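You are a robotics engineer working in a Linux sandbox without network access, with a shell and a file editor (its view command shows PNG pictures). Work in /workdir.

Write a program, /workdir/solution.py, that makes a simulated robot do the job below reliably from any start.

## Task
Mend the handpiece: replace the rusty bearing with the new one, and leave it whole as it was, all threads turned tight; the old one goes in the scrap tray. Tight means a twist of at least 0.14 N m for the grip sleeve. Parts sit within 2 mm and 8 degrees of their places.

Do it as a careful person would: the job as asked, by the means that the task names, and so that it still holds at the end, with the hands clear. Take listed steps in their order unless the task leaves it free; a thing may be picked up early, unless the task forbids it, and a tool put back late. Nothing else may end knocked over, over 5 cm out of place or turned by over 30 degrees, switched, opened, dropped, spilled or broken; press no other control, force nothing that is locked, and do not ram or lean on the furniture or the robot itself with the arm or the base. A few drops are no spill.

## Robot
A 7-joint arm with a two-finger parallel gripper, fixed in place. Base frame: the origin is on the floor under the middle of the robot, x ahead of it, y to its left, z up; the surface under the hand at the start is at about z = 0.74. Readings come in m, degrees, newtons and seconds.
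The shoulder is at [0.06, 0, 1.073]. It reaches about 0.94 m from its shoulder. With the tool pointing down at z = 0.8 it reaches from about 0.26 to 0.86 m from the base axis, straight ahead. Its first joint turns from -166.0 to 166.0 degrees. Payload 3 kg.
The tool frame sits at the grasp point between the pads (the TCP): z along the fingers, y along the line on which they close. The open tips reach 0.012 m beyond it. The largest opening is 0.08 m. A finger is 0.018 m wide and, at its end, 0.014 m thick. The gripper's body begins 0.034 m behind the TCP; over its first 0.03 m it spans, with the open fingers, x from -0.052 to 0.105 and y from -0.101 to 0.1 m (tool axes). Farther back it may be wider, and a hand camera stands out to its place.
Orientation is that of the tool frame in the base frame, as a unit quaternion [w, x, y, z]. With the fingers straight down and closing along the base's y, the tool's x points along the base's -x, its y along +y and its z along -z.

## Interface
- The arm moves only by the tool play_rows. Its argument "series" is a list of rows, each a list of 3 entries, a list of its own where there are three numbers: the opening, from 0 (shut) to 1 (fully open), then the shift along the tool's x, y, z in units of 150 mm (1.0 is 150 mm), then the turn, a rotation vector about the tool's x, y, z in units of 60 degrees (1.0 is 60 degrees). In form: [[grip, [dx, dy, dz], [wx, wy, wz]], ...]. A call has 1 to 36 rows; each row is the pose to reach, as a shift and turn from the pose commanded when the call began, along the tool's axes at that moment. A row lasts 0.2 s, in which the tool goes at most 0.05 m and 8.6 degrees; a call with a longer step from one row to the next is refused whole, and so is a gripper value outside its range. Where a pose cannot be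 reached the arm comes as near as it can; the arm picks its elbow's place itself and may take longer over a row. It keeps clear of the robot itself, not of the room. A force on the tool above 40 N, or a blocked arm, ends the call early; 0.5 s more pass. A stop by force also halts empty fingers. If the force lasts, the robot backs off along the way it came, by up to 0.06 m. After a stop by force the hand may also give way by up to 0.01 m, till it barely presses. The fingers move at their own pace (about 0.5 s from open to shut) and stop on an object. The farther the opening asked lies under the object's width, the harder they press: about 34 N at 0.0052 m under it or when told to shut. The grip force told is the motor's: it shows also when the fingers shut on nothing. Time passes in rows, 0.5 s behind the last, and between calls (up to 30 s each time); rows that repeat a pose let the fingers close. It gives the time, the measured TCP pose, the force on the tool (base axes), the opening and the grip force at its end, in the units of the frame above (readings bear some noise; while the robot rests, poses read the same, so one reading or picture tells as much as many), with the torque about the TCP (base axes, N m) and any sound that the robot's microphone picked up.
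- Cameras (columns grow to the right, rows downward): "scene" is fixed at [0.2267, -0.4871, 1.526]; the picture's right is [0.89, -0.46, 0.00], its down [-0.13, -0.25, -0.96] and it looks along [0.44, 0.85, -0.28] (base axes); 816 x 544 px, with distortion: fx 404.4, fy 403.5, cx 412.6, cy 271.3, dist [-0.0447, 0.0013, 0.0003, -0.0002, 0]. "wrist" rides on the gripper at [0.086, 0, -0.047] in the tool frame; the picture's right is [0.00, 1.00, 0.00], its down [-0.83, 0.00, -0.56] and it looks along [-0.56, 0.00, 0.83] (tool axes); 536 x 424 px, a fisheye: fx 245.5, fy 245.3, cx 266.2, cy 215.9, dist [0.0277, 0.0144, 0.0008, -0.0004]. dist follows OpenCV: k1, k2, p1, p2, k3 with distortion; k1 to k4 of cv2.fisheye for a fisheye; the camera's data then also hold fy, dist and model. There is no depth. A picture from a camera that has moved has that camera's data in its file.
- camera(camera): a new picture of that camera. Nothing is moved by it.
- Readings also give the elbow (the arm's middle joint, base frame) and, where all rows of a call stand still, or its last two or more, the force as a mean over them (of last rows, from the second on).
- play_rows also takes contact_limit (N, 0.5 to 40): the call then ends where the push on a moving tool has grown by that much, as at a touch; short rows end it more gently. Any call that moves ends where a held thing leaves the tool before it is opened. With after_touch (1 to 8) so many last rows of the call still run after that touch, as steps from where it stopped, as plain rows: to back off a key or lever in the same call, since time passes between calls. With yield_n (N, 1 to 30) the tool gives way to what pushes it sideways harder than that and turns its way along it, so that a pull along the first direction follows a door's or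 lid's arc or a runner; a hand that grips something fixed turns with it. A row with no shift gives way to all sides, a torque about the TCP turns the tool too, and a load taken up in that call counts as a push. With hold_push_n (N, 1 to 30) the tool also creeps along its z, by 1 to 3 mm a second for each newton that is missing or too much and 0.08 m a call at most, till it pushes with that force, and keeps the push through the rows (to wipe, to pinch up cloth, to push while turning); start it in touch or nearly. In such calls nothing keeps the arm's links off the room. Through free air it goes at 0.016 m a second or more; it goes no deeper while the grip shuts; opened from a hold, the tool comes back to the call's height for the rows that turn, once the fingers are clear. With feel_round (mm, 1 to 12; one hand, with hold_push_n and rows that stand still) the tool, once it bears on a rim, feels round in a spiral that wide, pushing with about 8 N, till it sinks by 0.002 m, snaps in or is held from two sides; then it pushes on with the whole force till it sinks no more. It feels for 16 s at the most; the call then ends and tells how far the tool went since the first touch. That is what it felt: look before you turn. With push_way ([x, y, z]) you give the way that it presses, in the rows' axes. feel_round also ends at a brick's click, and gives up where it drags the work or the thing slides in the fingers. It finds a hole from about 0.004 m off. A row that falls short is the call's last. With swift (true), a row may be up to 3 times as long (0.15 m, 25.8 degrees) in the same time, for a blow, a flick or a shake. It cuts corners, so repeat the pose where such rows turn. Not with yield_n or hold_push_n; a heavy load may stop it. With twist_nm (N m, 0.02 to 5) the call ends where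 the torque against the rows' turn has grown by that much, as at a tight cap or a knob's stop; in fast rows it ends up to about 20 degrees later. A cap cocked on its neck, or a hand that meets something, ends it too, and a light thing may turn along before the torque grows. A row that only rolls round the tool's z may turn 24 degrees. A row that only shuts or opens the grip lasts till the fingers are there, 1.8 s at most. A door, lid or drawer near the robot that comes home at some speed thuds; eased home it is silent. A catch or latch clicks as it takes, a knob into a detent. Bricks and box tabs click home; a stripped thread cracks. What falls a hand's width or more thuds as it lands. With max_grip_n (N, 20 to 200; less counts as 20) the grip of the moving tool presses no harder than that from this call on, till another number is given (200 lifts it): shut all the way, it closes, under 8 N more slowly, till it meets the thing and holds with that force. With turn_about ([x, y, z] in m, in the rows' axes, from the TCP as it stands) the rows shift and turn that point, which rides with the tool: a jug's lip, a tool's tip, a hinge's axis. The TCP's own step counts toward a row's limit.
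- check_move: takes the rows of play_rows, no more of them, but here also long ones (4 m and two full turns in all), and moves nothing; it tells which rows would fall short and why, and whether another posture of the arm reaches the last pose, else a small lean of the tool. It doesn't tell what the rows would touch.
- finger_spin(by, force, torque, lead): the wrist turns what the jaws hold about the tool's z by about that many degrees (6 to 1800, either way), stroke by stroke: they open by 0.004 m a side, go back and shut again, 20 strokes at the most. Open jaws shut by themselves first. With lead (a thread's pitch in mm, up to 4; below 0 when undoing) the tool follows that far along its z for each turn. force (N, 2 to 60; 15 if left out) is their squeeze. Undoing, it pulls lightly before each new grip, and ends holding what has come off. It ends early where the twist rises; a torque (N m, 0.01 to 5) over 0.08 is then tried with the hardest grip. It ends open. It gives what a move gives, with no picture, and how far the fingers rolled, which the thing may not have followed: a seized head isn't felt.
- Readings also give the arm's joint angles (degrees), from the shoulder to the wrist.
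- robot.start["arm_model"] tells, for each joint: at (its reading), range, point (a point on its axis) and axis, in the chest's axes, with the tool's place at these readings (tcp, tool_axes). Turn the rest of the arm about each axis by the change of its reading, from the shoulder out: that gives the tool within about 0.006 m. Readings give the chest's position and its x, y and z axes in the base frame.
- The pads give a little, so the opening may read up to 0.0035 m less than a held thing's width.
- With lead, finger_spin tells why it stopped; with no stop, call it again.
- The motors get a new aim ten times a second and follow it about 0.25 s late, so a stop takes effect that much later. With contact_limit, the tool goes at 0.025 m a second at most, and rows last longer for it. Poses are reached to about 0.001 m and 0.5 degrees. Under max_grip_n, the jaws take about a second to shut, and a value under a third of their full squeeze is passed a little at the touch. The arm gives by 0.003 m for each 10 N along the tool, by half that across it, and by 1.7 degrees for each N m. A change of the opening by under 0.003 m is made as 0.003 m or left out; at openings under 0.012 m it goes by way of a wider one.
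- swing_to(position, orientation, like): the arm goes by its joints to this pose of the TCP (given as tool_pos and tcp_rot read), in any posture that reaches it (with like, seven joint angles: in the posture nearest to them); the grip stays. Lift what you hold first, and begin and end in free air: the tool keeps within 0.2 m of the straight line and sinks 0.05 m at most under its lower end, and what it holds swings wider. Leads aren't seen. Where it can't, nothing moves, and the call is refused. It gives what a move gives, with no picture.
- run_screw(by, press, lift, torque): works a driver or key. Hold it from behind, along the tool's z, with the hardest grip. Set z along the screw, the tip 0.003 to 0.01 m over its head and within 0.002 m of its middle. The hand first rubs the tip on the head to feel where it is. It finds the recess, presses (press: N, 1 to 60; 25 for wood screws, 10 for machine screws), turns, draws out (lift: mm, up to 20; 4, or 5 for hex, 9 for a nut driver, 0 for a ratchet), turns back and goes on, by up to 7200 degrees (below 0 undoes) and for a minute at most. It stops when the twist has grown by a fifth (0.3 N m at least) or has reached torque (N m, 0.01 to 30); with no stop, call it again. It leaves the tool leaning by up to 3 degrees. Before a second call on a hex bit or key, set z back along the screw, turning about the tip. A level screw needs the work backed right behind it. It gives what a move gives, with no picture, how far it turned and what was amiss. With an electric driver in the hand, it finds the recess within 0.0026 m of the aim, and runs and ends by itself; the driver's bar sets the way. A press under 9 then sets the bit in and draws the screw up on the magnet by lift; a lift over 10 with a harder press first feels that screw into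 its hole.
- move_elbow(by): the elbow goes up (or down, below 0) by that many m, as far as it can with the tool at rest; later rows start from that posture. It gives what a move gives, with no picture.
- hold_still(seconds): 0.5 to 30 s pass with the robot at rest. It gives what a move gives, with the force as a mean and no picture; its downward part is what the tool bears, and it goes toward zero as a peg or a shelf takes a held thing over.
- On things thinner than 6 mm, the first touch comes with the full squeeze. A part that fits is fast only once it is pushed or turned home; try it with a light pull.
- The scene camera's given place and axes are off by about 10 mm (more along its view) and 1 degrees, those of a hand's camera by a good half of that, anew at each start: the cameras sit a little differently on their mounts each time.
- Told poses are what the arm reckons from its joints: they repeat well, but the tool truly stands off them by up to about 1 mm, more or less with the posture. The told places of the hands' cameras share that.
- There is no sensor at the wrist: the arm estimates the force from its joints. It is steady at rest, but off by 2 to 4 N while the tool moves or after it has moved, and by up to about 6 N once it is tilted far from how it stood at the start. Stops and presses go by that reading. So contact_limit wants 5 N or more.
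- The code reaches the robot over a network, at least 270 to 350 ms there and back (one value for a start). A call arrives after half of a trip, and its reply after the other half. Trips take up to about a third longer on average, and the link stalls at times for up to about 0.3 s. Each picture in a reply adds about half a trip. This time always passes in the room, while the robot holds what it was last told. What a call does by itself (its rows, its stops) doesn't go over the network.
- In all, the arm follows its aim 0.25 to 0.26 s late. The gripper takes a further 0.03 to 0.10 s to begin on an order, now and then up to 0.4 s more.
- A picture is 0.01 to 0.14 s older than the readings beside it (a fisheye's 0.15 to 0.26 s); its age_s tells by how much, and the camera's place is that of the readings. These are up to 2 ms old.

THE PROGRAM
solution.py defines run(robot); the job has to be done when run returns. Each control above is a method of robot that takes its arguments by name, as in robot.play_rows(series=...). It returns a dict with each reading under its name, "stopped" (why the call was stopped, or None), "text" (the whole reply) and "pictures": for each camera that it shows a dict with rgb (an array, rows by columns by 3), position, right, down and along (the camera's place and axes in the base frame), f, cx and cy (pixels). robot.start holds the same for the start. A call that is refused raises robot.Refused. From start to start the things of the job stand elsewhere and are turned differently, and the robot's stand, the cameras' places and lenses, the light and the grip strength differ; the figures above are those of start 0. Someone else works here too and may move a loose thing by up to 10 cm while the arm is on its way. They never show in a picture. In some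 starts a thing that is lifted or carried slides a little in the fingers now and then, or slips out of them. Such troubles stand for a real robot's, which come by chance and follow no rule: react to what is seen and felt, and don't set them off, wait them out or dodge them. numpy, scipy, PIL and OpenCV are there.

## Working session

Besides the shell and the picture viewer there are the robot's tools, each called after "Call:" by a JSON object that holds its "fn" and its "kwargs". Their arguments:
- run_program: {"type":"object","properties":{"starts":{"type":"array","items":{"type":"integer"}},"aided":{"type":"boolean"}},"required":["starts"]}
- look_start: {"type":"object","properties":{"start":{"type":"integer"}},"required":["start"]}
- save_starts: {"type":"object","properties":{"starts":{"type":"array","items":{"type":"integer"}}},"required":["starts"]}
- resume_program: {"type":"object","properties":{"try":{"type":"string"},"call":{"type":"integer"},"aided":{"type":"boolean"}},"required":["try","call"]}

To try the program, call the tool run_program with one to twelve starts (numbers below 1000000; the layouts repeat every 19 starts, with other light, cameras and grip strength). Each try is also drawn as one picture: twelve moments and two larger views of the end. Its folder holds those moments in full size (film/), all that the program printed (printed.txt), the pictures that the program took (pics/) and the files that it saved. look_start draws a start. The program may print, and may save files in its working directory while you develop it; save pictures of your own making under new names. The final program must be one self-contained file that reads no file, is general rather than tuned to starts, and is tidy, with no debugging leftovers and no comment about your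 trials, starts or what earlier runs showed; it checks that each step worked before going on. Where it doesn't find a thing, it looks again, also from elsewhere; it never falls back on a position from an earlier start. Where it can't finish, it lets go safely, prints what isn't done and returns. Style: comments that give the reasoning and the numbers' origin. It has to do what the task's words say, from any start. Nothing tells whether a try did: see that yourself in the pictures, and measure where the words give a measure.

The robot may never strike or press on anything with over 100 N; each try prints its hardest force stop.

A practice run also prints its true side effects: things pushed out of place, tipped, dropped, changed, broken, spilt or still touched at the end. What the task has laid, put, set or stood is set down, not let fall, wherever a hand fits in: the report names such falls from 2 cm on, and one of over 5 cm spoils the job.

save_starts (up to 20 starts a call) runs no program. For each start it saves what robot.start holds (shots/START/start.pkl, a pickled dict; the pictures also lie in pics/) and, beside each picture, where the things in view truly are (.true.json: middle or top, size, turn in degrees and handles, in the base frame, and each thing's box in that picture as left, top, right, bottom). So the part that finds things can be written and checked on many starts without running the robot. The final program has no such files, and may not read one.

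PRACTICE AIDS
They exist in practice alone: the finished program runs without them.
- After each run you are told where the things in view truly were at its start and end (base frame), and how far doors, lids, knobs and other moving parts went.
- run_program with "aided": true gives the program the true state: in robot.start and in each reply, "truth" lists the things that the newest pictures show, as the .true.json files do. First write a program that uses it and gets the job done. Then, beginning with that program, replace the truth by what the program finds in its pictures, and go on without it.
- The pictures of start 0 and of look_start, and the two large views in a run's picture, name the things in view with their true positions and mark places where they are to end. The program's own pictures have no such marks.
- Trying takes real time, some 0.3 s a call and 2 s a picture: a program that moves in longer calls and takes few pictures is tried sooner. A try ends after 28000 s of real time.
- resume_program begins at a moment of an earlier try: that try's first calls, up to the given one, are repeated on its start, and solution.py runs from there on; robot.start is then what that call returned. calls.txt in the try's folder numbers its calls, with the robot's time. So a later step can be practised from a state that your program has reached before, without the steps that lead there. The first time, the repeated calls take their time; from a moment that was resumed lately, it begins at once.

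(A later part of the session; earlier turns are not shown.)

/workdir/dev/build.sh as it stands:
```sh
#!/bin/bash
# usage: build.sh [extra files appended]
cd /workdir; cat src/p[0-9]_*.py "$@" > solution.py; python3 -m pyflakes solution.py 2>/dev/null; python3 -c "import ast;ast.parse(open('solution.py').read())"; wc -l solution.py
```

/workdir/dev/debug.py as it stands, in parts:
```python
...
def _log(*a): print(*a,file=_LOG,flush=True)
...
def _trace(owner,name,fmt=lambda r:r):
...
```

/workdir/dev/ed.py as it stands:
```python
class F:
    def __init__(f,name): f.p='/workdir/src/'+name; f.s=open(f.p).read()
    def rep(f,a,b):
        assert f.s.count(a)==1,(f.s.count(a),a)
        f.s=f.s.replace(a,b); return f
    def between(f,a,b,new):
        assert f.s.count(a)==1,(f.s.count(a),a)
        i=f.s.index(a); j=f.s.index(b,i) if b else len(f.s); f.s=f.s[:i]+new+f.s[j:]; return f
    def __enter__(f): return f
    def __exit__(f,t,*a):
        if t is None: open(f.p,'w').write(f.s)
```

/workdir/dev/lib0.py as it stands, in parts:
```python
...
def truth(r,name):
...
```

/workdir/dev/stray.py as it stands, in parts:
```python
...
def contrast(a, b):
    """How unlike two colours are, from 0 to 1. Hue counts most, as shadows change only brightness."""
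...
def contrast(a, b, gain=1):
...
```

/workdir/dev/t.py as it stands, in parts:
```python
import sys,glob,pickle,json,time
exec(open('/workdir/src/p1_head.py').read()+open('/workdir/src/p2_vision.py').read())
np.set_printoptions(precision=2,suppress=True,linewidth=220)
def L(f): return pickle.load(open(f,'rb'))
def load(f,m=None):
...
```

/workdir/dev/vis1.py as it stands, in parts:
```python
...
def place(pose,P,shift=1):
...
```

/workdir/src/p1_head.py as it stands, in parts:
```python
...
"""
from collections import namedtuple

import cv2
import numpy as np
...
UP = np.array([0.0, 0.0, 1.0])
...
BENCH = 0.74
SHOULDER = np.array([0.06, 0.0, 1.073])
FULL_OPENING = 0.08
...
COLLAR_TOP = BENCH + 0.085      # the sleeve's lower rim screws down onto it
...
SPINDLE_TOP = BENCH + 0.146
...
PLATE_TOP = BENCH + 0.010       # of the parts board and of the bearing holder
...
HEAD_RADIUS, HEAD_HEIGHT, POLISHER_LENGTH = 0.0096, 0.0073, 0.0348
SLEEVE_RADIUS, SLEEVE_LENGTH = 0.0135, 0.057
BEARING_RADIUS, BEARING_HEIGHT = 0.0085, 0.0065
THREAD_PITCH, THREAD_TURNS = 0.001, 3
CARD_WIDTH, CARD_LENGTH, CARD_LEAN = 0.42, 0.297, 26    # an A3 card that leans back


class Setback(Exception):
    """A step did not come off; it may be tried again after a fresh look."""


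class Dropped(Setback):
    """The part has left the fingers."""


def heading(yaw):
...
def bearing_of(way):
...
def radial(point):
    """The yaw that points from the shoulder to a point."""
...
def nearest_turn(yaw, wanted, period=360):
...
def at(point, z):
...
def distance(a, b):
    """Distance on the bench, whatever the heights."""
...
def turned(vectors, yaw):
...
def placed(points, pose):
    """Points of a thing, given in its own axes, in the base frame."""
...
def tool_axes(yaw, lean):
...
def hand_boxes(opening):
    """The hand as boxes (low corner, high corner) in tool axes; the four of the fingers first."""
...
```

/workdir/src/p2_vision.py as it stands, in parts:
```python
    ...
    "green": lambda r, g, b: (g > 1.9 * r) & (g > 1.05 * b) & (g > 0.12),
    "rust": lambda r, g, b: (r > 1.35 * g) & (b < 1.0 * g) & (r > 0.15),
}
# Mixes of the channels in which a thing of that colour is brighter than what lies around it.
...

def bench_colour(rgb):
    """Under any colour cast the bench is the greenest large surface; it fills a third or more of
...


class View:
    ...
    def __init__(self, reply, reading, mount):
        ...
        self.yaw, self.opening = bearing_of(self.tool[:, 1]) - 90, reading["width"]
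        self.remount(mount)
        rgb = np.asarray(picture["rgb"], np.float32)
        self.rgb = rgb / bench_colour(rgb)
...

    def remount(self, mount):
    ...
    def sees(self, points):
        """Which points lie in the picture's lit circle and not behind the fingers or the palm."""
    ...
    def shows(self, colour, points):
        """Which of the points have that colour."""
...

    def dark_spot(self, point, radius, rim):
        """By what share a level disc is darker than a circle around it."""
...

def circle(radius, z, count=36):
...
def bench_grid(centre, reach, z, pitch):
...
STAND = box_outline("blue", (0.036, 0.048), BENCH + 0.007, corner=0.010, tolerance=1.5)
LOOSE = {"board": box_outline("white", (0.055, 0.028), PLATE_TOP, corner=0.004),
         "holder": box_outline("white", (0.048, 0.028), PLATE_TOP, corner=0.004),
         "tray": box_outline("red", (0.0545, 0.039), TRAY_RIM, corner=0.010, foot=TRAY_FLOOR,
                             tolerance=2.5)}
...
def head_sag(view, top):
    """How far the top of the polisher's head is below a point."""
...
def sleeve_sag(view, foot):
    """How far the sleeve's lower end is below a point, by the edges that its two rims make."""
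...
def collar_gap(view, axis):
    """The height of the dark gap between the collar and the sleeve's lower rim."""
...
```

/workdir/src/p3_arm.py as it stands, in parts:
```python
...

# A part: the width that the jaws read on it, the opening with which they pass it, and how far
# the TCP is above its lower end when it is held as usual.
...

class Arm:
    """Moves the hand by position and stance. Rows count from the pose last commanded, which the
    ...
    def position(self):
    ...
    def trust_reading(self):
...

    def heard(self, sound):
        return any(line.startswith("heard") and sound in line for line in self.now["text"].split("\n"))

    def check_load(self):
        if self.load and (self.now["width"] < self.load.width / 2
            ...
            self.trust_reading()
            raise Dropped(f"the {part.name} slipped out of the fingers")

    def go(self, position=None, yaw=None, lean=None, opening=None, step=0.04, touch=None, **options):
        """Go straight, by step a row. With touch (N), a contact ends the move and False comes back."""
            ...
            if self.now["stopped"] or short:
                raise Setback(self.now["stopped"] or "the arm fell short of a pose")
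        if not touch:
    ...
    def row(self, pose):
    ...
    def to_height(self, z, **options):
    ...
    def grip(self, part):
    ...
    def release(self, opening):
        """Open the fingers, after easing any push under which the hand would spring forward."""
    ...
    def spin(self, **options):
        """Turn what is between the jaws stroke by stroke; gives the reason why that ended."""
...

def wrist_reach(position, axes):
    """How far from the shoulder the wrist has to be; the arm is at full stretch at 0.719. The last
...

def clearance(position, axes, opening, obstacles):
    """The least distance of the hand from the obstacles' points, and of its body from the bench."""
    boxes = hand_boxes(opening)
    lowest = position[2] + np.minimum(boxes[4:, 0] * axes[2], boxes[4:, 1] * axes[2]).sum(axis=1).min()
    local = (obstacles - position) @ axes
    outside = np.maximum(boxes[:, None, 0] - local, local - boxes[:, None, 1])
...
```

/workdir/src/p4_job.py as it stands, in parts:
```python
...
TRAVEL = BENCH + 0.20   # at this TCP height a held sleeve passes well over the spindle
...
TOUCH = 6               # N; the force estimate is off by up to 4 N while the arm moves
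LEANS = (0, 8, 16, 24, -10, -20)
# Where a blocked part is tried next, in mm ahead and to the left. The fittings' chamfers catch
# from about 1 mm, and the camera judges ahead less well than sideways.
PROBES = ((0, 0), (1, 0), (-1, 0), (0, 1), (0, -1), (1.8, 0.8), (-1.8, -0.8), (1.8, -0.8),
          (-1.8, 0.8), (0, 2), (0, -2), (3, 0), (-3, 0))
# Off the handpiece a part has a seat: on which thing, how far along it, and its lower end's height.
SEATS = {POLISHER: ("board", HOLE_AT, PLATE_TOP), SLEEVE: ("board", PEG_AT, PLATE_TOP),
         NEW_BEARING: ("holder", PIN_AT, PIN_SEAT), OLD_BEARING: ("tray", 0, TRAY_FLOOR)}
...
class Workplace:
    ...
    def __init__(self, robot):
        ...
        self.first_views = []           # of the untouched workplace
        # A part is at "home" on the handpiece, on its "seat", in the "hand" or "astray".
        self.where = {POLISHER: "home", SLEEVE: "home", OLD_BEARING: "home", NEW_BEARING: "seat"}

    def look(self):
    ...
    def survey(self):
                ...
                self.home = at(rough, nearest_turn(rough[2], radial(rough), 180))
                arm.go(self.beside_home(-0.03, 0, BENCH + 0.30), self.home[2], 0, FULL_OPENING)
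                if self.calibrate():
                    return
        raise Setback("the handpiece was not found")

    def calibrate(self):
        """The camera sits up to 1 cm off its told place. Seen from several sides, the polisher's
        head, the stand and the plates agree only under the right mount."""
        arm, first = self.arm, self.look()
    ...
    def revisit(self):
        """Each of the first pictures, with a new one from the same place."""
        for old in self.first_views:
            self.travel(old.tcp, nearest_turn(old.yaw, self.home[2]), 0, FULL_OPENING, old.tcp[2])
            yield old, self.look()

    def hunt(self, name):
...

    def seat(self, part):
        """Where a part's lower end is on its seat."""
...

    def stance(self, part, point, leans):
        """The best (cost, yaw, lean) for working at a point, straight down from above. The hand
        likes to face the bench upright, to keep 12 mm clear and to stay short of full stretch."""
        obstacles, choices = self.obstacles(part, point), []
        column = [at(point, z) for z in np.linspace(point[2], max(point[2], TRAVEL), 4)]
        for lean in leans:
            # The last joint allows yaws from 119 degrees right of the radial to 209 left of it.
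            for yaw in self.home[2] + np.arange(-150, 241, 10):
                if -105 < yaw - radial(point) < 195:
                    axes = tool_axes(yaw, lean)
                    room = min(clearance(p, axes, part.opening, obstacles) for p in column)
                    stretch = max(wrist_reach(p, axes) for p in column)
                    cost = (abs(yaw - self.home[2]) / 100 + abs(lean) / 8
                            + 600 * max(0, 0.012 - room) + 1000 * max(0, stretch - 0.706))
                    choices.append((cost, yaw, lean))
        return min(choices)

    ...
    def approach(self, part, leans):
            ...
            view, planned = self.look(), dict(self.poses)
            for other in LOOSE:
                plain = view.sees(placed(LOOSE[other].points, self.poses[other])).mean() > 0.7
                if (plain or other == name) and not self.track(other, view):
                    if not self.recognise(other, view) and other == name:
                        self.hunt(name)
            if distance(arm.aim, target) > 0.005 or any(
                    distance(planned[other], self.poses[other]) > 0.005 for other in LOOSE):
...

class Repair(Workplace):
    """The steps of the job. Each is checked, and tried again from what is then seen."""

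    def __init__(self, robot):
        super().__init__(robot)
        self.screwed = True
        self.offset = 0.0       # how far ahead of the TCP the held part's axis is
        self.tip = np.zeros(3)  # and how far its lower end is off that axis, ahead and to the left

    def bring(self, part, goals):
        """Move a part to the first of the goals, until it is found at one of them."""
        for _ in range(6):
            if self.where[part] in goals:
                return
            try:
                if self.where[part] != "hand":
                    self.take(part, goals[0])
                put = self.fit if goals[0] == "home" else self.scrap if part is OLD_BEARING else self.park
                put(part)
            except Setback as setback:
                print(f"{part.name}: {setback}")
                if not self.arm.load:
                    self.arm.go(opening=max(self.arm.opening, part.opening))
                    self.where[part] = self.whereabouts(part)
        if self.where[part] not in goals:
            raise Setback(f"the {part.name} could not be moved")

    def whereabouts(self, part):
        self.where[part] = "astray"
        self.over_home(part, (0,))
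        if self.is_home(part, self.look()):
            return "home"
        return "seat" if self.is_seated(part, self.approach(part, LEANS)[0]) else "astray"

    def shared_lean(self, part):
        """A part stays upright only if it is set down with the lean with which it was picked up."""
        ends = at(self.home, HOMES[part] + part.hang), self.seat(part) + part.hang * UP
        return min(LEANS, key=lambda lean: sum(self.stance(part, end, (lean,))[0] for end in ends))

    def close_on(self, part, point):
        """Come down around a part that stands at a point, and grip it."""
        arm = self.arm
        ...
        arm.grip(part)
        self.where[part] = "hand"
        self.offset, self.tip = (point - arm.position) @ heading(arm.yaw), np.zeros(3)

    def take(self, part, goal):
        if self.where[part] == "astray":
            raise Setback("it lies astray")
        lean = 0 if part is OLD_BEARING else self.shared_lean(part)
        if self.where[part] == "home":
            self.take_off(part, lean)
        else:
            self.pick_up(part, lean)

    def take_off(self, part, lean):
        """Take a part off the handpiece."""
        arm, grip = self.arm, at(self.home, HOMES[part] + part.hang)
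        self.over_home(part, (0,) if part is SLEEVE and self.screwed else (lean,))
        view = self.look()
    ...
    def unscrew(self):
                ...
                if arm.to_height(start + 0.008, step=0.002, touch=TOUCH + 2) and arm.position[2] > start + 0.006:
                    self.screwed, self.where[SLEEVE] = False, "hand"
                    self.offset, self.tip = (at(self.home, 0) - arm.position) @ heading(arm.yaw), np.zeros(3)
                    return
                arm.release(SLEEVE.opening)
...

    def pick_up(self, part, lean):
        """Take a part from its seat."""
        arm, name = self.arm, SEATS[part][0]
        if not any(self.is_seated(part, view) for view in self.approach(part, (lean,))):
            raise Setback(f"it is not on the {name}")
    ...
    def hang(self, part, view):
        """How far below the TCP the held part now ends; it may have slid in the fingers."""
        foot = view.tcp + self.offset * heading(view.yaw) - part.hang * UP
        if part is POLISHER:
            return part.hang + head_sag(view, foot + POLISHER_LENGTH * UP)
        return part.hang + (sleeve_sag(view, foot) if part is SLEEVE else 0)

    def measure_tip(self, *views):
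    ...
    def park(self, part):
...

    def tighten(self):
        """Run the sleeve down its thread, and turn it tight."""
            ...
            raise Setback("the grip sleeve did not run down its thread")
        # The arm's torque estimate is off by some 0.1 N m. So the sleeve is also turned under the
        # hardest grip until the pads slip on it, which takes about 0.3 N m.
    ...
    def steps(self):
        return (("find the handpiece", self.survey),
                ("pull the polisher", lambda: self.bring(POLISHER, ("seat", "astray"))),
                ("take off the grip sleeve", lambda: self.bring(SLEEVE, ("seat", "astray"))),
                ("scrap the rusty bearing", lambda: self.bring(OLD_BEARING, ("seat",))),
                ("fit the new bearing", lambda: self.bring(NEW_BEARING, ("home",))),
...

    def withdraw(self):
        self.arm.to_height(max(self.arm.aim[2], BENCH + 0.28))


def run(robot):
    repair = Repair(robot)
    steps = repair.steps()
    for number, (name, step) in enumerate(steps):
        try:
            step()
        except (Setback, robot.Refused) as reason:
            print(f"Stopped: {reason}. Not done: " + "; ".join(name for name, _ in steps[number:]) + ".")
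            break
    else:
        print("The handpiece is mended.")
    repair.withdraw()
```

```bash
cd /workdir && python3 - <<'E'
exec(open('dev/ed.py').read())
with F('p1_head.py') as f:
    f.rep('''class Setback(Exception):
    """A step did not come off; it may be tried again after a fresh look."""


class Dropped(Setback):
    """The part has left the fingers."""
''','''# A part: the width that the jaws read on it, the opening with which they pass it, and how far the
# TCP is above its lower end in the usual hold. Its shape is one or two turned pieces, each a list
# of (height, radius). Left to itself, it rests with its axis at one of the tilts.
Part = namedtuple("Part", "name width opening hang colour shape tilts")
HEAD_FOOT = POLISHER_LENGTH - HEAD_HEIGHT
POLISHER = Part("polisher", 0.0185, 0.034, HEAD_FOOT + HEAD_HEIGHT / 2, "green",
                (((0, 0.0015), (HEAD_FOOT - 0.002, 0.0015)),
                 ((HEAD_FOOT, HEAD_RADIUS), (POLISHER_LENGTH, HEAD_RADIUS))), (74, 90, 180))
# Held any lower, the sleeve would bring the palm down on the spindle.
SLEEVE = Part("grip sleeve", 0.0255, 0.042, 0.0315, "steel",
              (((0, 0.0127), (0.017, SLEEVE_RADIUS), (0.032, 0.0129), (0.042, 0.011),
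                (SLEEVE_LENGTH, 0.0073)),), (0, 96))
RING = (((0, BEARING_RADIUS), (BEARING_HEIGHT, BEARING_RADIUS)),)
# The old bearing is held near the fingertips, so that it can be set down on the tray's floor.
OLD_BEARING = Part("rusty bearing", 0.016, 0.030, 0.011, "rust", RING, (0, 90, 180))
NEW_BEARING = Part("new bearing", 0.016, 0.032, 0.004, "steel", RING, (0, 90, 180))


class Setback(Exception):
    """A step did not come off; it may be tried again after a fresh look."""


def waist(part):
    """The height of the middle of a part's thickest piece."""
    return (part.shape[-1][0][0] + part.shape[-1][-1][0]) / 2


def unit(vectors):
    return vectors / (np.linalg.norm(vectors, axis=-1, keepdims=True) + 1e-12)
''')
    f.rep('''card that leans back


# A part''','''card that leans back

# A part''')
with F('p2_vision.py') as f:
    f.rep('''    "rust": lambda r, g, b: (r > 1.35 * g) & (b < 1.0 * g) & (r > 0.15),
''','''    "rust": lambda r, g, b: (r > 1.3 * g) & (b < 1.0 * g) & (r > 0.15),
    "steel": lambda r, g, b: (b > 1.1 * g) & (r > 0.8 * g) & (r < 1.25 * g),
''')
    f.rep('''def bench_colour(rgb):''','''def contrast(a, b, gain):
    """How unlike two colours are, from 0 to 1. Hue counts most, as shadows only dim."""
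    ratio = np.log((a + 0.05) / (b + 0.05))
    light = ratio.mean(axis=-1, keepdims=True)
    return np.tanh(gain * (abs(light[..., 0]) / 0.8 + abs(ratio - light).sum(axis=-1) / 0.5))


def bench_colour(rgb):''')
    f.rep('''        self.remount(mount)
        rgb =''','''        self.earlier = None     # a view from the same place, to compare with
        self.remount(mount)
        rgb =''')
    f.rep('''    def dark_spot(self''','''    def novelty(self, points):
        """How much the points differ from the earlier view, or else from bare bench."""
        colours = self.colours(points)
        before = self.earlier.colours(points) if self.earlier else np.clip(colours[..., 1:2], 0.6, 1.2)
        return contrast(colours, before, 2) ** 2

    def dark_spot(self''')
    f.s+='''

def contour(part):
    """Where a part's contour runs, as rows of height, radius and angle round its axis. The sides
    are at 90 and 270 degrees from the point of a rim that is seen farthest along the axis."""
    rows = []
    for piece in part.shape:
        heights, radii = np.transpose(piece)
        for height in np.linspace(heights[0], heights[-1], int(np.ptp(heights) / 0.004) + 2):
            rows += [(height, np.interp(height, heights, radii), angle) for angle in (90, 270)]
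        for end, middle in ((0, 180), (-1, 0)):
            rows += [(*piece[end], middle + angle) for angle in np.linspace(-70, 70, int(radii[end] / 0.0016))]
    return np.array(rows)


def likeness(views, part, poses, gap):
    """How well poses (waist and axis) of a loose part explain the views, judged by the colours a
    gap inside and outside its contour. A resting attitude on the bench is the most likely."""
    centre, axis = poses[:, None, :3], unit(poses[:, None, 3:])
    height, radius, angle = contour(part).T[..., None]
    sin, cos = np.sin(np.radians(angle)), np.cos(np.radians(angle))
    spine, score = centre + (height - waist(part)) * axis, 0
    for view in views:
        sight = unit(view.eye - centre)
        side, facing = unit(np.cross(sight, axis)), np.sum(sight * axis, axis=-1, keepdims=True)
        points = spine + radius * (sin * side + cos * np.cross(side, axis) * np.where(facing < 0, -1, 1))
        normal = unit((abs(facing) + 0.1) * sin * side + cos * np.cross(side, sight))
        inner, outer = points - np.minimum(gap, radius) * normal, points + gap * normal
        inside = view.colours(inner)
        edge = view.novelty(inner) * (contrast(inside, view.colours(outer), 1.5) + 1 - view.novelty(outer)) / 2
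        if part is POLISHER:
            # The faint shank shows as a line that differs from both its flanks.
            line = np.minimum(*(contrast(inside, view.colours(p), 3) for p in (outer, 2 * spine - outer)))
            green = view.shows("green", inner)
            edge = np.where(radius[:, 0] < 0.002, line * ~green, edge * green)
        score += edge.mean(axis=1) / len(views)
    lowest = np.min(spine[..., 2] - radius[:, 0] * np.hypot(axis[..., 0], axis[..., 1]), axis=1)
    odd = abs(np.degrees(np.arccos(axis[..., 2])) - part.tilts).min(axis=1)
    return score - 20 * abs(np.minimum(lowest - BENCH, 0.002)) - 0.003 * np.minimum(odd, 25)


def fit_part(views, part, near, reach):
    """The (likeness, waist, axis) of a loose part near a point. Of random poses, the best are kept
    and scattered ever more narrowly."""
    random, count = np.random.default_rng(0), 6000
    tilts = np.radians(random.choice(part.tilts, (count, 1)))
    axes = np.sin(tilts) * heading(random.uniform(0, 360, count)) + np.cos(tilts) * UP
    poses = np.hstack([near + random.uniform(-1, 1, (count, 3)) * [reach, reach, 0.01], axes])
    for spread in (1, 1, 0.7, 0.7, 0.5, 0.3, 0.2, 0.1, 0.05, 0):
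        scores = likeness(views, part, poses, 0.001 + 0.002 * spread)
        best = poses[np.argsort(-scores)[:40]]
        scatter = random.normal(0, [0.002] * 3 + [0.1] * 3, (800, 6))
        poses = np.vstack([best, np.repeat(best, 20, axis=0) + spread * scatter])
    return scores.max(), best[0, :3], unit(best[0, 3:])


def new_spots(views, part, centre, reach):
    """Places where something of a part's colour and size has turned up, the plainest first."""
    pitch = 0.002
    grid = bench_grid(centre, reach, BENCH + 0.012, pitch)
    seen = [view.sees(grid) for view in views]
    votes = sum(s * view.shows(part.colour, grid) * view.novelty(grid) for s, view in zip(seen, views))
    share = np.float32(votes / np.maximum(sum(seen), 3))
    size = part.width / 3 / pitch
    score = cv2.GaussianBlur(share, (0, 0), size) - cv2.GaussianBlur(share, (0, 0), 2 * size)
    spots, least = [], max(score.max() / 3, 0.03)
    while score.max() > least and len(spots) < 8:
        spots.append(grid[np.unravel_index(score.argmax(), score.shape)])
        score[np.linalg.norm(grid - spots[-1], axis=-1) < 0.025] = 0
    return spots
'''
with F('p3_arm.py') as f:
    f.between("# A part: the width","class Arm:","")
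    f.between("    def heard(self","    def check_load","")
    f.rep("raise Dropped(","raise Setback(")
E
sed -n 1,12p src/p3_arm.py; cat > /tmp/e.py <<'E'
exec(open('/workdir/dev/t.py').read())
from multiprocessing import Pool
def one(r):
    A=sorted(glob.glob(f'/workdir/runs/027_start{r}/[0-9]*.pkl')); F=A[-6:]; d=L(F[0]); home=d['home']
    O=[load(f,d['mount']) for f in A if 'calibrate' in f and 'hunt' not in f][:6]; N=[load(f) for f in F]; txt=''
    for o,n in zip(O,N): n.earlier=o
    for part in (POLISHER,SLEEVE,OLD_BEARING,NEW_BEARING):
        t=[t for v in N for n,t in v.truth.items() if part.name in n][0]; c=np.array(t['centre'])
        t0=time.time(); P=new_spots(N,part,home,0.36); R=[fit_part([w for w in N if w.sees(p+circle(0.02,0)).all()] or N,part,p,part.width/2) for p in P]
        sc,cen,ax=min(R,key=lambda x:distance(x[1],c)-x[0]*0.1)
        txt+=f"{r} {part.name[:5]} {[(round(distance(x[1],c)*1e3),round(float(x[0])*100)) for x in R]} err {np.round((cen+(part.shape[-1][-1][0]/2-waist(part))*ax-c)*1e3,1)} tilt {round(np.degrees(np.arccos(ax[2])))} {t['tilt']} {round(time.time()-t0)}s\n"
    return txt
cv2.setNumThreads(1)
print(''.join(Pool(2).map(one,(237,259,110,2,13))))
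E
OMP_NUM_THREADS=1 python3 /tmp/e.py 2>&1 | sed 's/np.float64//g;s/  */ /g;s/, /,/g'
```

```text
# ------------------------------------------------------------------------------------------ moving

class Arm:
    """Moves the hand by position and stance. Rows count from the pose last commanded, which the
    robot does not tell, so it is kept here."""

    def __init__(self, robot):
        self.robot = robot
        self.now = robot.start
        self.opening = min(self.now["width"], FULL_OPENING)
        self.load = None
        self.trust_reading()
237 polis [(11,30)] err [-1.7 1.8 -1.3] tilt 85 90 2s
237 grip [(2,38),(1,40),(119,23),(450,10),(1,37)] err [-1.1 -0.7 0.1] tilt 96 96 7s
237 rusty [(1,63)] err [-0.8 -0.6 0.5] tilt 90 90 2s
237 new b [(1,61),(325,31),(126,27),(174,32),(160,32)] err [-0.8 0.1 0.4] tilt 180 0 3s
259 polis [(14,48)] err [-0.5 -0.5 -0.1] tilt 91 90 2s
259 grip [(1,35),(1,35),(179,10)] err [0.1 0.6 0.1] tilt 96 96 6s
259 rusty [(0,67)] err [-0.2 0.3 0.3] tilt 180 0 2s
259 new b [(193,29),(26,30),(44,34),(0,36)] err [0.1 0.2 0.5] tilt 90 90 3s
110 polis [(15,30)] err [-0.2 2.3 -5.3] tilt 73 90 2s
110 grip [(0,32),(0,32),(217,12),(127,7),(75,19),(4,25)] err [-0.2 -0.1 -0.9] tilt 96 88 11s
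110 rusty [(2,51)] err [ 0. -1.5 1.5] tilt 91 0 2s
110 new b [(2,46),(223,33),(184,28),(336,24),(149,53)] err [ 0. -2.1 0.5] tilt 90 90 4s
2 polis [(14,49)] err [ 0.4 1.4 -1. ] tilt 86 90 2s
2 grip [(2,33),(66,17),(240,6),(2,33)] err [ 1.8 0.7 -1.9] tilt 109 112 7s
2 rusty [(2,75)] err [1.5 0.7 0.6] tilt 88 90 1s
2 new b [(2,60),(75,29),(255,28),(78,23),(88,35),(186,22)] err [1.6 0.4 0.3] tilt 1 180 4s
13 polis [(25,45)] err [-12.1 34.8 -13.6] tilt 74 90 3s
13 grip [(1,29),(1,29),(151,7),(89,17)] err [ 1.1 0.6 -1.9] tilt 94 87 8s
13 rusty [(1,54)] err [-0.9 -0.6 1.5] tilt 90 0 2s
13 new b [(59,30),(104,23),(90,27),(171,54)] err [ 22.8 53.9 -112.5] tilt 89 0 3s
```

```bash
cd /workdir && python3 - <<'E'
exec(open('dev/ed.py').read())
with F('p2_vision.py') as f:
    f.rep("def likeness(views, part, poses, gap):","def likeness(views, part, poses, floor, gap):")
    f.rep("A resting attitude on the bench is the most likely.","A resting attitude on the floor is the most likely.")
    f.rep("np.minimum(lowest - BENCH, 0.002)","np.minimum(lowest - floor, 0.002)")
    f.rep('''def fit_part(views, part, near, reach):
    """The (likeness, waist, axis) of a loose part near a point. Of random poses, the best are kept
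    and scattered ever more narrowly."""
''','''def fit_part(views, part, near):
    """The (likeness, waist, axis) of a part that lies near a point of a level floor. Of random
    poses, the best are kept and scattered ever more narrowly."""
    views = [view for view in views if view.sees(near + circle(0.02, 0.01)).all()] or views
''')
    f.rep("    poses = np.hstack([near + random.uniform(-1, 1, (count, 3)) * [reach, reach, 0.01], axes])\n",
          "    poses = np.hstack([near + random.uniform([-0.5, -0.5, 0], [0.5, 0.5, 1], (count, 3)) * part.width, axes])\n")
    f.rep("likeness(views, part, poses, 0.001","likeness(views, part, poses, near[2], 0.001")
with F('p3_arm.py') as f:
    f.rep('''def clearance(position, axes, opening, obstacles):
    """The least distance of the hand from the obstacles' points, and of its body from the bench."""
    boxes = hand_boxes(opening)
    lowest = position[2] + np.minimum(boxes[4:, 0] * axes[2], boxes[4:, 1] * axes[2]).sum(axis=1).min()
''','''def depth(boxes, axes):
    """How far the lowest corner of some boxes of the hand is under the TCP."""
    return -np.minimum(boxes[:, 0] * axes[2], boxes[:, 1] * axes[2]).sum(axis=1).min()


def clearance(position, axes, opening, obstacles):
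    """The least distance of the hand from the obstacles' points, and of its body from the bench."""
    boxes = hand_boxes(opening)
    lowest = position[2] - depth(boxes[4:], axes)
''')
    f.rep('''def wrist_reach(''','''def wrist_allows(yaw, point):
    """The last joint allows yaws from 119 degrees right of the radial to 209 left of it."""
    return -105 < yaw - radial(point) < 195


def wrist_yaw(yaw, point):
    """A yaw, give or take whole turns, or else the nearest that the last joint allows."""
    return radial(point) + np.clip(nearest_turn(yaw - radial(point), 45), -105, 195)


def wrist_reach(''')
with F('p4_job.py') as f:
    f.rep('''        # A part is at "home" on the handpiece, on its "seat", in the "hand" or "astray".
''','''        self.spots = {}                 # where parts were laid aside
        # A part is at "home" on the handpiece, on its "seat" or in the "hand". One that has fallen
        # is "astray" until it is laid "aside".
''')
    f.rep('''                arm.go(self.beside_home(-0.03, 0, BENCH + 0.30), self.home[2], 0, FULL_OPENING)
                if self.calibrate():
                    return
''','''                try:
                    arm.go(self.beside_home(-0.03, 0, BENCH + 0.30), self.home[2], 0, FULL_OPENING)
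                    if self.calibrate():
                        return
                except Setback as setback:
                    print(f"survey: {setback}")
                arm.to_height(BENCH + 0.30)
''')
    f.rep('''        """Each of the first pictures, with a new one from the same place."""
        for old in self.first_views:
            self.travel(old.tcp, nearest_turn(old.yaw, self.home[2]), 0, FULL_OPENING, old.tcp[2])
            yield old, self.look()
''','''        """The first pictures taken anew, so that what has changed stands out."""
        views = []
        for earlier in self.first_views:
            self.travel(earlier.tcp, nearest_turn(earlier.yaw, self.home[2]), 0, FULL_OPENING, earlier.tcp[2])
            views.append(self.look())
            views[-1].earlier = earlier
            for name in LOOSE:
                self.refresh(name, views[-1])
        return views
''')
    f.rep('''    def seat(self, part):''','''    def refresh(self, name, view):
        """Keep up with a loose thing if a picture shows its place plainly."""
        if view.sees(placed(LOOSE[name].points, self.poses[name])).mean() > 0.7 and not self.track(name, view):
            self.recognise(name, view)

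    def seat(self, part):''')
    f.rep('''            for other in LOOSE:
                plain = view.sees(placed(LOOSE[other].points, self.poses[other])).mean() > 0.7
                if (plain or other == name) and not self.track(other, view):
                    if not self.recognise(other, view) and other == name:
                        self.hunt(name)
''','''            for other in LOOSE.keys() - {name}:
                self.refresh(other, view)
            if not self.track(name, view) and not self.recognise(name, view):
                self.hunt(name)
''')
    f.rep('''            # The last joint allows yaws from 119 degrees right of the radial to 209 left of it.
''','')
    f.rep("                if -105 < yaw - radial(point) < 195:\n","                if wrist_allows(yaw, point):\n")
    f.rep('''    def stance(self, part, point, leans):
        """The best (cost, yaw, lean) for working at a point, straight down from above. The hand
        likes to face the bench upright, to keep 12 mm clear and to stay short of full stretch."""
        obstacles, choices = self.obstacles(part, point), []
        column = [at(point, z) for z in np.linspace(point[2], max(point[2], TRAVEL), 4)]
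        for lean in leans:
            for yaw in self.home[2] + np.arange(-150, 241, 10):
                if wrist_allows(yaw, point):
                    axes = tool_axes(yaw, lean)
                    room = min(clearance(p, axes, part.opening, obstacles) for p in column)
                    stretch = max(wrist_reach(p, axes) for p in column)
                    cost = (abs(yaw - self.home[2]) / 100 + abs(lean) / 8
                            + 600 * max(0, 0.012 - room) + 1000 * max(0, stretch - 0.706))
                    choices.append((cost, yaw, lean))
        return min(choices)
''','''    def effort(self, point, yaw, lean, opening, obstacles):
        """The cost of working at a point, straight down from above. The hand likes to face the
        bench upright, to keep 12 mm clear and to stay short of full stretch."""
        axes = tool_axes(yaw, lean)
        column = [at(point, z) for z in np.linspace(point[2], max(point[2], TRAVEL), 4)]
        room = min(clearance(p, axes, opening, obstacles) for p in column)
        stretch = max(wrist_reach(p, axes) for p in column)
        return (abs(yaw - self.home[2]) / 100 + abs(lean) / 8
                + 600 * max(0, 0.012 - room) + 1000 * max(0, stretch - 0.706))

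    def stance(self, part, point, leans):
        """The best (cost, yaw, lean) for dealing with a part at a point."""
        obstacles = self.obstacles(part, point)
        return min((self.effort(point, yaw, lean, part.opening, obstacles), yaw, lean)
                   for yaw in self.home[2] + np.arange(-150, 241, 10) for lean in leans
                   if wrist_allows(yaw, point))
''')
    f.rep('''class Repair(Workplace):
    """The steps of the job. Each is checked, and tried again from what is then seen."""

    def __init__(self, robot):
        super().__init__(robot)
        self.screwed = True
        self.offset = 0.0       # how far ahead of the TCP the held part's axis is
        self.tip = np.zeros(3)  # and how far its lower end is off that axis, ahead and to the left

''','''class Salvage(Workplace):
    """Gets a fallen part back into the hand. It may lie anyhow, close to other things, so it is
    first moved to a free spot, where it can be measured from all sides and gripped aslant."""

    def hold(self, part, foot, tilt=0):
        """Note how a part sits in the fingers, from where its lower end was when they shut and how
        far it was tilted towards the yaw."""
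        axes = tool_axes(self.arm.yaw, -tilt)
        self.offset, self.drop = -(foot - self.arm.position) @ axes[:, 0], (foot - self.arm.position) @ axes[:, 2]
        self.where[part], self.tip = "hand", np.zeros(3)

    def floor(self, point):
        """The point under a point on the bench or on a plate."""
        for name in ("board", "holder"):
            local = turned(at(point - self.poses[name], 0), -self.poses[name][2])
            if np.all(abs(local[:2]) < LOOSE[name].half):
                return at(point, PLATE_TOP)
        return at(point, BENCH)

    def walls(self):
        """The low edges that a fingertip meets near the bench."""
        outlines = [placed(LOOSE[name].points, self.poses[name]) for name in LOOSE]
        return np.vstack(outlines + [placed(STAND.points, self.home)])

    def free_spot(self, part):
        """Bare bench in easy reach, with room for the hand to turn on the spot."""
        grid = bench_grid(self.home, 0.3, BENCH, 0.02).reshape(-1, 3)
        spots = []
        for spot in grid[abs(np.linalg.norm(grid[:, :2] - SHOULDER[:2], axis=1) - 0.52) < 0.13]:
            ring = spot + circle(0.05, 0)
            if any(np.mean(view.sees(ring) & view.shows("bench", ring)) > 0.95 for view in self.first_views):
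                others = [self.spots[other] for other in self.spots if self.where[other] == "aside"]
                points = np.vstack([self.obstacles(part, spot), self.walls(), *others])
                # Tall things have to be missed by the hand's body, which reaches out 0.115.
                room = np.linalg.norm(points[:, :2] - spot[:2], axis=1) - 0.06 * (points[:, 2] > BENCH + 0.04)
                spots.append((min(room.min(), 0.09) - 0.05 * distance(spot, self.home), *spot))
        if not spots or max(spots)[0] < 0.06:
            raise Setback("there is no free spot on the bench")
        return np.array(max(spots)[1:])

    def seize(self, part, centre, axis, leans, turns):
        """Grip a part that lies about, with the hand turned by one of the turns from its axis."""
        arm, grips = self.arm, []
        obstacles = np.vstack([self.obstacles(part, centre), self.walls()])
        lying, bottom = abs(axis[2]) < 0.9, self.floor(centre)[2] + 0.001
        for turn in turns if lying else np.arange(0, 360, 10):
            yaw = nearest_turn(bearing_of(axis) + turn, radial(centre) + 45)
            width = part.shape[-1][-1][0] - part.shape[-1][0][0] if lying and turn % 180 else part.width
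            held = part._replace(width=width, opening=width + 0.012)
            # In a tight place, the edge or the very end of the pads will do.
            for lean, shift, lift in product(leans, (0, -0.005, 0.005), (0, 0.004 * (part is SLEEVE))):
                z = max(centre[2], bottom + depth(hand_boxes(0)[:2], tool_axes(yaw, lean))) + lift
                point = at(centre, z) + shift * heading(yaw)
                if wrist_allows(yaw, point):
                    cost = self.effort(point, yaw, lean, held.opening, obstacles) + 150 * (abs(shift) + lift)
                    grips.append((cost, yaw, lean, held, *point))
        # At this cost the hand would just touch something.
        if not grips or min(grips)[0] > 13 + min(abs(lean) for lean in leans) / 8:
            raise Setback("the hand cannot get at it")
        _, yaw, lean, held, *point = min(grips)
        self.travel(point, yaw, lean, held.opening)
        arm.to_height(point[2] + 0.025, step=0.02)
        if not arm.go(point, step=0.003, touch=TOUCH + 2):
            arm.to_height(arm.position[2] + 0.001)
        arm.grip(held)

    def lay_aside(self, part, spot, yaw, lean):
        """Lay the held part down on the bench."""
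        arm = self.arm
        arm.to_height(arm.aim[2] + 0.03, step=0.008)
        self.travel(spot, wrist_yaw(yaw, spot), lean)
        arm.to_height(BENCH + 0.07, step=0.02)
        body, fingers = (depth(boxes, arm.axes) for boxes in np.split(hand_boxes(0), [4])[::-1])
        if not arm.to_height(BENCH + max(body + 0.003, fingers - 0.003), step=0.003, touch=TOUCH):
            arm.to_height(arm.position[2] + 0.0015)
        arm.release(max(part.opening, arm.load.opening))
        arm.to_height(BENCH + 0.07, step=0.01)
        self.where[part], self.spots[part] = "aside", spot

    def rescue(self, part):
        """Find a part that has fallen and lay it aside; the old bearing just stays in the hand."""
        arm, views = self.arm, self.revisit()
        taken = [self.seat(other) for other in SEATS if self.where[other] == "seat"]
        taken += [self.spots[other] for other in self.spots if self.where[other] == "aside"]
        fits = [fit_part(views, part, self.floor(spot)) for spot in new_spots(views, part, self.home, 0.4)
                if all(distance(spot, other) > 0.02 for other in taken if part.colour == "steel")]
        # True fits score 0.3 and more.
        score, centre, axis = max(fits, key=lambda fit: fit[0], default=(0, None, None))
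        if score < 0.24:
            raise Setback("it was not found")
        self.seize(part, centre, axis, (0, 12, -15, -30), (0, 180) if part is POLISHER else (0, 90, 180, 270))
        if part is OLD_BEARING:
            self.where[part] = "hand"
            arm.to_height(arm.aim[2] + 0.03, step=0.008)
        else:
            spot = self.free_spot(part)
            wanted = self.stance(part, spot + 0.03 * UP, (TIP_LEAN,))[1]
            self.lay_aside(part, spot, arm.yaw + wanted - bearing_of(axis), arm.lean)

    def retrieve(self, part):
        """Pick up a part that was laid aside, so that it ends upright in the hand."""
        arm, spot = self.arm, self.spots[part]
        for _ in range(4):
            facing = self.stance(part, spot + 0.03 * UP, (TIP_LEAN,))[1]
            self.travel(spot, wrist_yaw(facing - 90, spot), 0, FULL_OPENING)
            views = []
            for turn in (-90, 0, 90):
                arm.go(at(spot, BENCH + 0.075), wrist_yaw(facing + turn, spot), step=0.025)
                views.append(self.look())
            fits = [fit_part(views, part, at(near, BENCH)) for near in new_spots(views, part, spot, 0.06)]
            score, centre, axis = max(fits, key=lambda fit: fit[0], default=(0, None, None))
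            if score < 0.24 or distance(centre, spot) > 0.04:
                break
            tilt = min(part.tilts, key=lambda rest: abs(rest - np.degrees(np.arccos(axis[2]))))
            if part is NEW_BEARING and tilt != 90:
                self.seize(part, centre, UP, (0,), ())
                self.hold(part, at(centre, BENCH))
                arm.to_height(BENCH + 0.05, step=0.008)
                return
            if part is not NEW_BEARING and tilt % 180:
                # A quarter turn of the lean stands it up; the hand cannot lean far either way.
                self.seize(part, centre, axis, (SCOOP_LEAN,), (0,))
                axis = np.sin(np.radians(tilt)) * heading(arm.yaw) + np.cos(np.radians(tilt)) * UP
                self.hold(part, centre - waist(part) * axis, tilt)
                arm.to_height(BENCH + 0.05, step=0.008)
                self.travel(centre, arm.yaw, SCOOP_LEAN + tilt)
                return
            # What stands on its head or on its edge is tipped over.
            self.seize(part, centre, axis, (18,), (0, 180))
            self.lay_aside(part, spot, facing, TIP_LEAN)
        raise Setback("it does not lie as it was laid")


class Repair(Salvage):
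    """The steps of the job. Each is checked, and tried again from what is then seen."""

    screwed = True      # the sleeve is on its thread

''')
    f.rep('''        self.spots = {}                 # where parts were laid aside
''','''        self.spots = {}                 # where parts were laid aside
        # The held part's axis is offset ahead of the TCP, and its lower end drops under the TCP.
        # If it hangs crooked, that tip is off the axis (ahead and to the left).
        self.offset, self.drop, self.tip = 0.0, 0.0, np.zeros(3)
''')
    f.between("    def bring(self, part, goals):","    def whereabouts",'''    def bring(self, part, goals):
        """Move a part to the first of the goals, until it is found at one of them."""
        setbacks = 0
        while self.where[part] not in goals:
            try:
                if self.where[part] != "hand":
                    self.take(part)
                elif goals[0] == "home":
                    self.fit(part)
                elif part is OLD_BEARING:
                    self.scrap(part)
                else:
                    self.park(part)
            except Setback as setback:
                print(f"{part.name}: {setback}")
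                setbacks += 1
                if setbacks == 6:
                    raise Setback(f"the {part.name} could not be moved") from None
                if self.where[part] != "hand" or not self.arm.load:
                    self.let_go()
                    self.where[part] = self.whereabouts(part)

    def let_go(self):
        """Lay down what is held, and open the fingers."""
        arm = self.arm
        if arm.load:
            part = next(part for part in self.where if part.name == arm.load.name)
            spot = self.free_spot(part)
            self.lay_aside(part, spot, *self.stance(part, spot + 0.03 * UP, (np.clip(arm.lean, -30, 12),))[1:])
        arm.go(opening=max(arm.opening, OLD_BEARING.opening))

''')
    f.rep('''        self.where[part] = "hand"
        self.offset, self.tip = (point - arm.position) @ heading(arm.yaw), np.zeros(3)

    def take(self, part, goal):
        if self.where[part] == "astray":
            raise Setback("it lies astray")
        lean = 0 if part is OLD_BEARING else self.shared_lean(part)
        if self.where[part] == "home":
            self.take_off(part, lean)
        else:
            self.pick_up(part, lean)
''','''        self.hold(part, at(point, arm.position[2] - part.hang))

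    def take(self, part):
        {"home": self.take_off, "seat": self.pick_up, "astray": self.rescue,
         "aside": self.retrieve}[self.where[part]](part)
''')
    f.rep('''        ends = at(self.home, HOMES[part] + part.hang), self.seat(part) + part.hang * UP
''','''        if part is OLD_BEARING:
            return 0
        ends = at(self.home, HOMES[part] + part.hang), self.seat(part) + part.hang * UP
''')
    f.rep("def take_off(self, part, lean):","def take_off(self, part):")
    f.rep("        arm, grip = self.arm, at(self.home, HOMES[part] + part.hang)\n","        arm, grip, lean = self.arm, at(self.home, HOMES[part] + part.hang), self.shared_lean(part)\n")
    f.rep('''                    self.screwed, self.where[SLEEVE] = False, "hand"
                    self.offset, self.tip = (at(self.home, 0) - arm.position) @ heading(arm.yaw), np.zeros(3)
''','''                    self.screwed = False
                    self.hold(SLEEVE, at(self.home, arm.position[2] - SLEEVE.hang))
''')
    f.rep("def pick_up(self, part, lean):","def pick_up(self, part):")
    f.rep("self.approach(part, (lean,))):","self.approach(part, (self.shared_lean(part),))):")
    f.rep('''        foot = view.tcp + self.offset * heading(view.yaw) - part.hang * UP
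        if part is POLISHER:
            return part.hang + head_sag(view, foot + POLISHER_LENGTH * UP)
        return part.hang + (sleeve_sag(view, foot) if part is SLEEVE else 0)
''','''        foot = view.tcp + self.offset * heading(view.yaw) - self.drop * UP
        if part is NEW_BEARING or self.arm.lean > STEEP:
            return self.drop
        if part is POLISHER:
            return self.drop + head_sag(view, foot + POLISHER_LENGTH * UP)
        return self.drop + sleeve_sag(view, foot)
''')
    f.rep('''        if part is POLISHER:
            self.measure_tip(before, after)
        hang = self.hang(part, after)
''','''        if part is POLISHER and arm.lean < STEEP:
            self.measure_tip(before, after)
        hang = self.hang(part, after)
''')
    f.rep('''LEANS = (0, 8, 16, 24, -10, -20)
''','''LEANS = (0, 8, 16, 24, -10, -20)
STEEP = 28              # at a greater lean, the camera no longer looks down on a held part
SCOOP_LEAN = -40        # the most at which the fingertips reach the bench before the palm does
TIP_LEAN = -55          # from a grip at 18, this tilts a part past its tipping point
''')
    f.between("    def tighten(self):","        # The arm's torque estimate",'''    def run_down(self):
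        """Spin the sleeve down its thread; True once it bears on the collar."""
        arm = self.arm
        self.over_home(SLEEVE, (0,))
        arm.go(at(self.home, SPINDLE_TOP), step=0.02)
        arm.go(at(self.home, HOMES[SLEEVE] + SLEEVE.hang), step=0.005, touch=TOUCH + 2)
        self.screwed = True
        for _ in range(4):
            reason = arm.spin(by=1200, force=30, lead=1000 * THREAD_PITCH, torque=0.22)
            if "twist" in reason and collar_gap(self.look(), self.home) < 0.001:
                return True
            arm.go(at(self.home, COLLAR_TOP + SLEEVE.hang + 0.002), opening=SLEEVE.opening, step=0.005, touch=TOUCH + 2)
        return False

    def tighten(self):
        """Screw the sleeve tight. If it misses its thread, it is taken off and put on afresh."""
        arm = self.arm
        for tries_left in (2, 1, 0):
            if self.run_down():
                break
            if not tries_left:
                raise Setback("the grip sleeve did not run down its thread")
            self.bring(SLEEVE, ("hand",))
            self.bring(SLEEVE, ("home",))
''')
    f.rep('''                ("pull the polisher", lambda: self.bring(POLISHER, ("seat", "astray"))),
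                ("take off the grip sleeve", lambda: self.bring(SLEEVE, ("seat", "astray"))),
''','''                ("pull the polisher", lambda: self.bring(POLISHER, ("seat", "aside"))),
                ("take off the grip sleeve", lambda: self.bring(SLEEVE, ("seat", "aside"))),
''')
    f.between("    def withdraw(self):",None,'''    def withdraw(self):
        try:
            self.let_go()
            self.arm.to_height(max(self.arm.aim[2], BENCH + 0.28))
        except (Setback, self.robot.Refused) as reason:
            print(f"The hand could not be withdrawn: {reason}.")


def run(robot):
    repair, undone = Repair(robot), []
    steps = repair.steps()
    for number, (name, step) in enumerate(steps):
        try:
            step()
        except (Setback, robot.Refused) as reason:
            print(f"Could not {name}: {reason}.")
            # A rusty bearing that is lost need not keep the handpiece in pieces.
            if "scrap" in name and repair.where[OLD_BEARING] == "astray" and not repair.arm.load:
                undone.append(name)
                continue
            undone += [name for name, _ in steps[number:]]
            break
    repair.withdraw()
    print(f"Not done: {'; '.join(undone)}." if undone else "The handpiece is mended.")
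''')
with F('p1_head.py') as f:
    f.rep("from collections import namedtuple\n","from collections import namedtuple\nfrom itertools import product\n")
with F('p3_arm.py') as f:
    f.rep("        self.load = None\n        self.trust_reading()\n\n    @property","        self.load = None\n        self.trust_reading()\n\n    @property")
E
cat > dev/x5.py <<'E'

# ---- dev: let chosen carries fail at a random moment
_go=Arm.go; _S={}
def _dropping_go(self,position=None,yaw=None,lean=None,opening=None,step=0.04,touch=None,**o):
    if not _S:
        rng=_S['rng']=np.random.default_rng(int(abs(self.robot.start['pictures']['wrist']['f'])*1e3)%100000+SEED)
        _S['plan']=PLAN(rng); _S['n']={}; print('plan',_S['plan'])
    f=_sys._getframe(1)
    if self.load and position is not None and f.f_code.co_name=='travel' and distance(self.aim,position)>0.05 and f.f_back.f_code.co_name in('approach','over_home'):
        key=self.load.name[0]+('1' if f.f_back.f_code.co_name=='approach' else '2')
        if key in _S['plan']:
            _S['plan'].remove(key)
            a=np.r_[self.aim,self.yaw,self.lean]; b=np.r_[position,yaw,lean]; n=int(max(distance(a,b)/0.03,abs(a[3]-b[3])/8,abs(a[4]-b[4])/8))+1
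            rows=[self.row(p) for p in np.linspace(a,b,n+1)[1:]][:20]; k=_S['rng'].integers(1,max(2,len(rows)-1)); rows=rows[:k+2]
            for r in rows[k:]: r[0]=0.6
            self.now=self.robot.play_rows(series=rows); self.opening=0.048; part,self.load=self.load,None; self.trust_reading()
            raise Setback('TEST DROP')
    return _go(self,position,yaw,lean,opening,step,touch,**o)
Arm.go=_dropping_go
_trace(globals(),'fit_part',lambda r:(round(float(r[0]),2),r[1],'tilt',round(np.degrees(np.arccos(r[2][2]))),'az',round(bearing_of(r[2]))))
_trace(Salvage,'free_spot')
_seize=Salvage.seize
def _seize2(self,part,*a):
    _log('     truth',[(t['centre'],t['tilt']) for t in getattr(self.robot,'truth',None) or [] if part.name in t['name']]); return _seize(self,part,*a)
Salvage.seize=_seize2
SEED=0
PLAN=lambda rng:[str(rng.choice(['p1','p2'])),str(rng.choice(['g1','g2'])),'r1','n2']
E
dev/build.sh dev/debug.py dev/x5.py
```

```text
1515 solution.py
```

Call:
{"fn": "run_program", "kwargs": {"starts": [0,7], "aided": true}}

```text
start 0: the program ran to its end; ended at 342 s after 147 calls; force stops 0; side effects: none; picture: runs/028_start0/film.png
truly, at the start (base frame, m): new bearing middle [0.417, 0.454, 0.765], turned -42.0 degrees; grip sleeve middle [0.359, 0.571, 0.853], turned -45.0 degrees; rubber polisher middle [0.359, 0.571, 0.892], turned -45.0 degrees; scrap tray top [0.52, 0.527, 0.744], turned -49.0 degrees; parts board middle [0.246, 0.684, 0.754], turned -45.0 degrees; bearing holder middle [0.435, 0.438, 0.753], turned -42.0 degrees
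truly, at the end (base frame, m): new bearing middle [0.417, 0.454, 0.765], turned -42.0 degrees; grip sleeve middle [0.298, 0.623, 0.756], turned -132.0 degrees; rubber polisher middle [0.266, 0.664, 0.768], turned -85.0 degrees; rusty bearing middle [0.359, 0.571, 0.861], turned -45.0 degrees; scrap tray top [0.52, 0.527, 0.744], turned -49.0 degrees; leaflet middle [0.539, 0.733, 0.873], turned -45.0 degrees; parts board middle [0.246, 0.684, 0.754], turned -45.0 degrees; bearing holder middle [0.435, 0.438, 0.753], turned -42.0 degrees; scrap tray middle [0.52, 0.527, 0.751], turned -49.0 degrees
plan ['p2', 'g1', 'r1', 'n2']
grip sleeve: TEST DROP
grip sleeve: the hand cannot get at it
grip sleeve: the hand cannot get at it
grip sleeve: the hand cannot get at it
grip sleeve: the hand cannot get at it
grip sleeve: the hand cannot get at it
Could not take off the grip sleeve: the grip sleeve could not be moved.
Not done: take off the grip sleeve; scrap the rusty bearing; fit the new bearing; put on the grip sleeve; tighten the grip sleeve; put in the polisher; press the polisher home.

start 7: the program ran to its end; ended at 445 s after 209 calls; force stops 0; side effects: motor worn was dropped, not set down; picture: runs/028_start7/film.png
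truly, at the start (base frame, m): new bearing middle [0.51, -0.037, 0.765], turned -62.0 degrees; grip sleeve middle [0.608, 0.0, 0.853], turned -90.0 degrees; rubber polisher middle [0.608, 0.0, 0.892], turned -90.0 degrees; scrap tray top [0.635, -0.171, 0.744], turned -87.0 degrees; bearing holder middle [0.521, -0.059, 0.753], turned -62.0 degrees; scrap tray middle [0.635, -0.171, 0.751], turned -87.0 degrees
truly, at the end (base frame, m): new bearing middle [0.566, 0.012, 0.748], turned -76.0 degrees; grip sleeve middle [0.446, 0.09, 0.753], turned 89.0 degrees; rubber polisher middle [0.608, 0.132, 0.768], turned -130.0 degrees; rusty bearing middle [0.629, -0.138, 0.747], turned -90.0 degrees; scrap tray top [0.635, -0.171, 0.744], turned -87.0 degrees; bearing holder middle [0.521, -0.059, 0.753], turned -62.0 degrees; parts board middle [0.608, 0.16, 0.754], turned -90.0 degrees; scrap tray middle [0.635, -0.171, 0.751], turned -87.0 degrees; leaflet middle [0.857, -0.085, 0.873], turned -87.0 degrees
plan ['p2', 'g1', 'r1', 'n2']
grip sleeve: TEST DROP
rusty bearing: TEST DROP
new bearing: TEST DROP
new bearing: the hand cannot get at it
new bearing: the hand cannot get at it
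new bearing: the hand cannot get at it
new bearing: the hand cannot get at it
new bearing: the hand cannot get at it
Could not fit the new bearing: the new bearing could not be moved.
Not done: fit the new bearing; put on the grip sleeve; tighten the grip sleeve; put in the polisher; press the polisher home.
```

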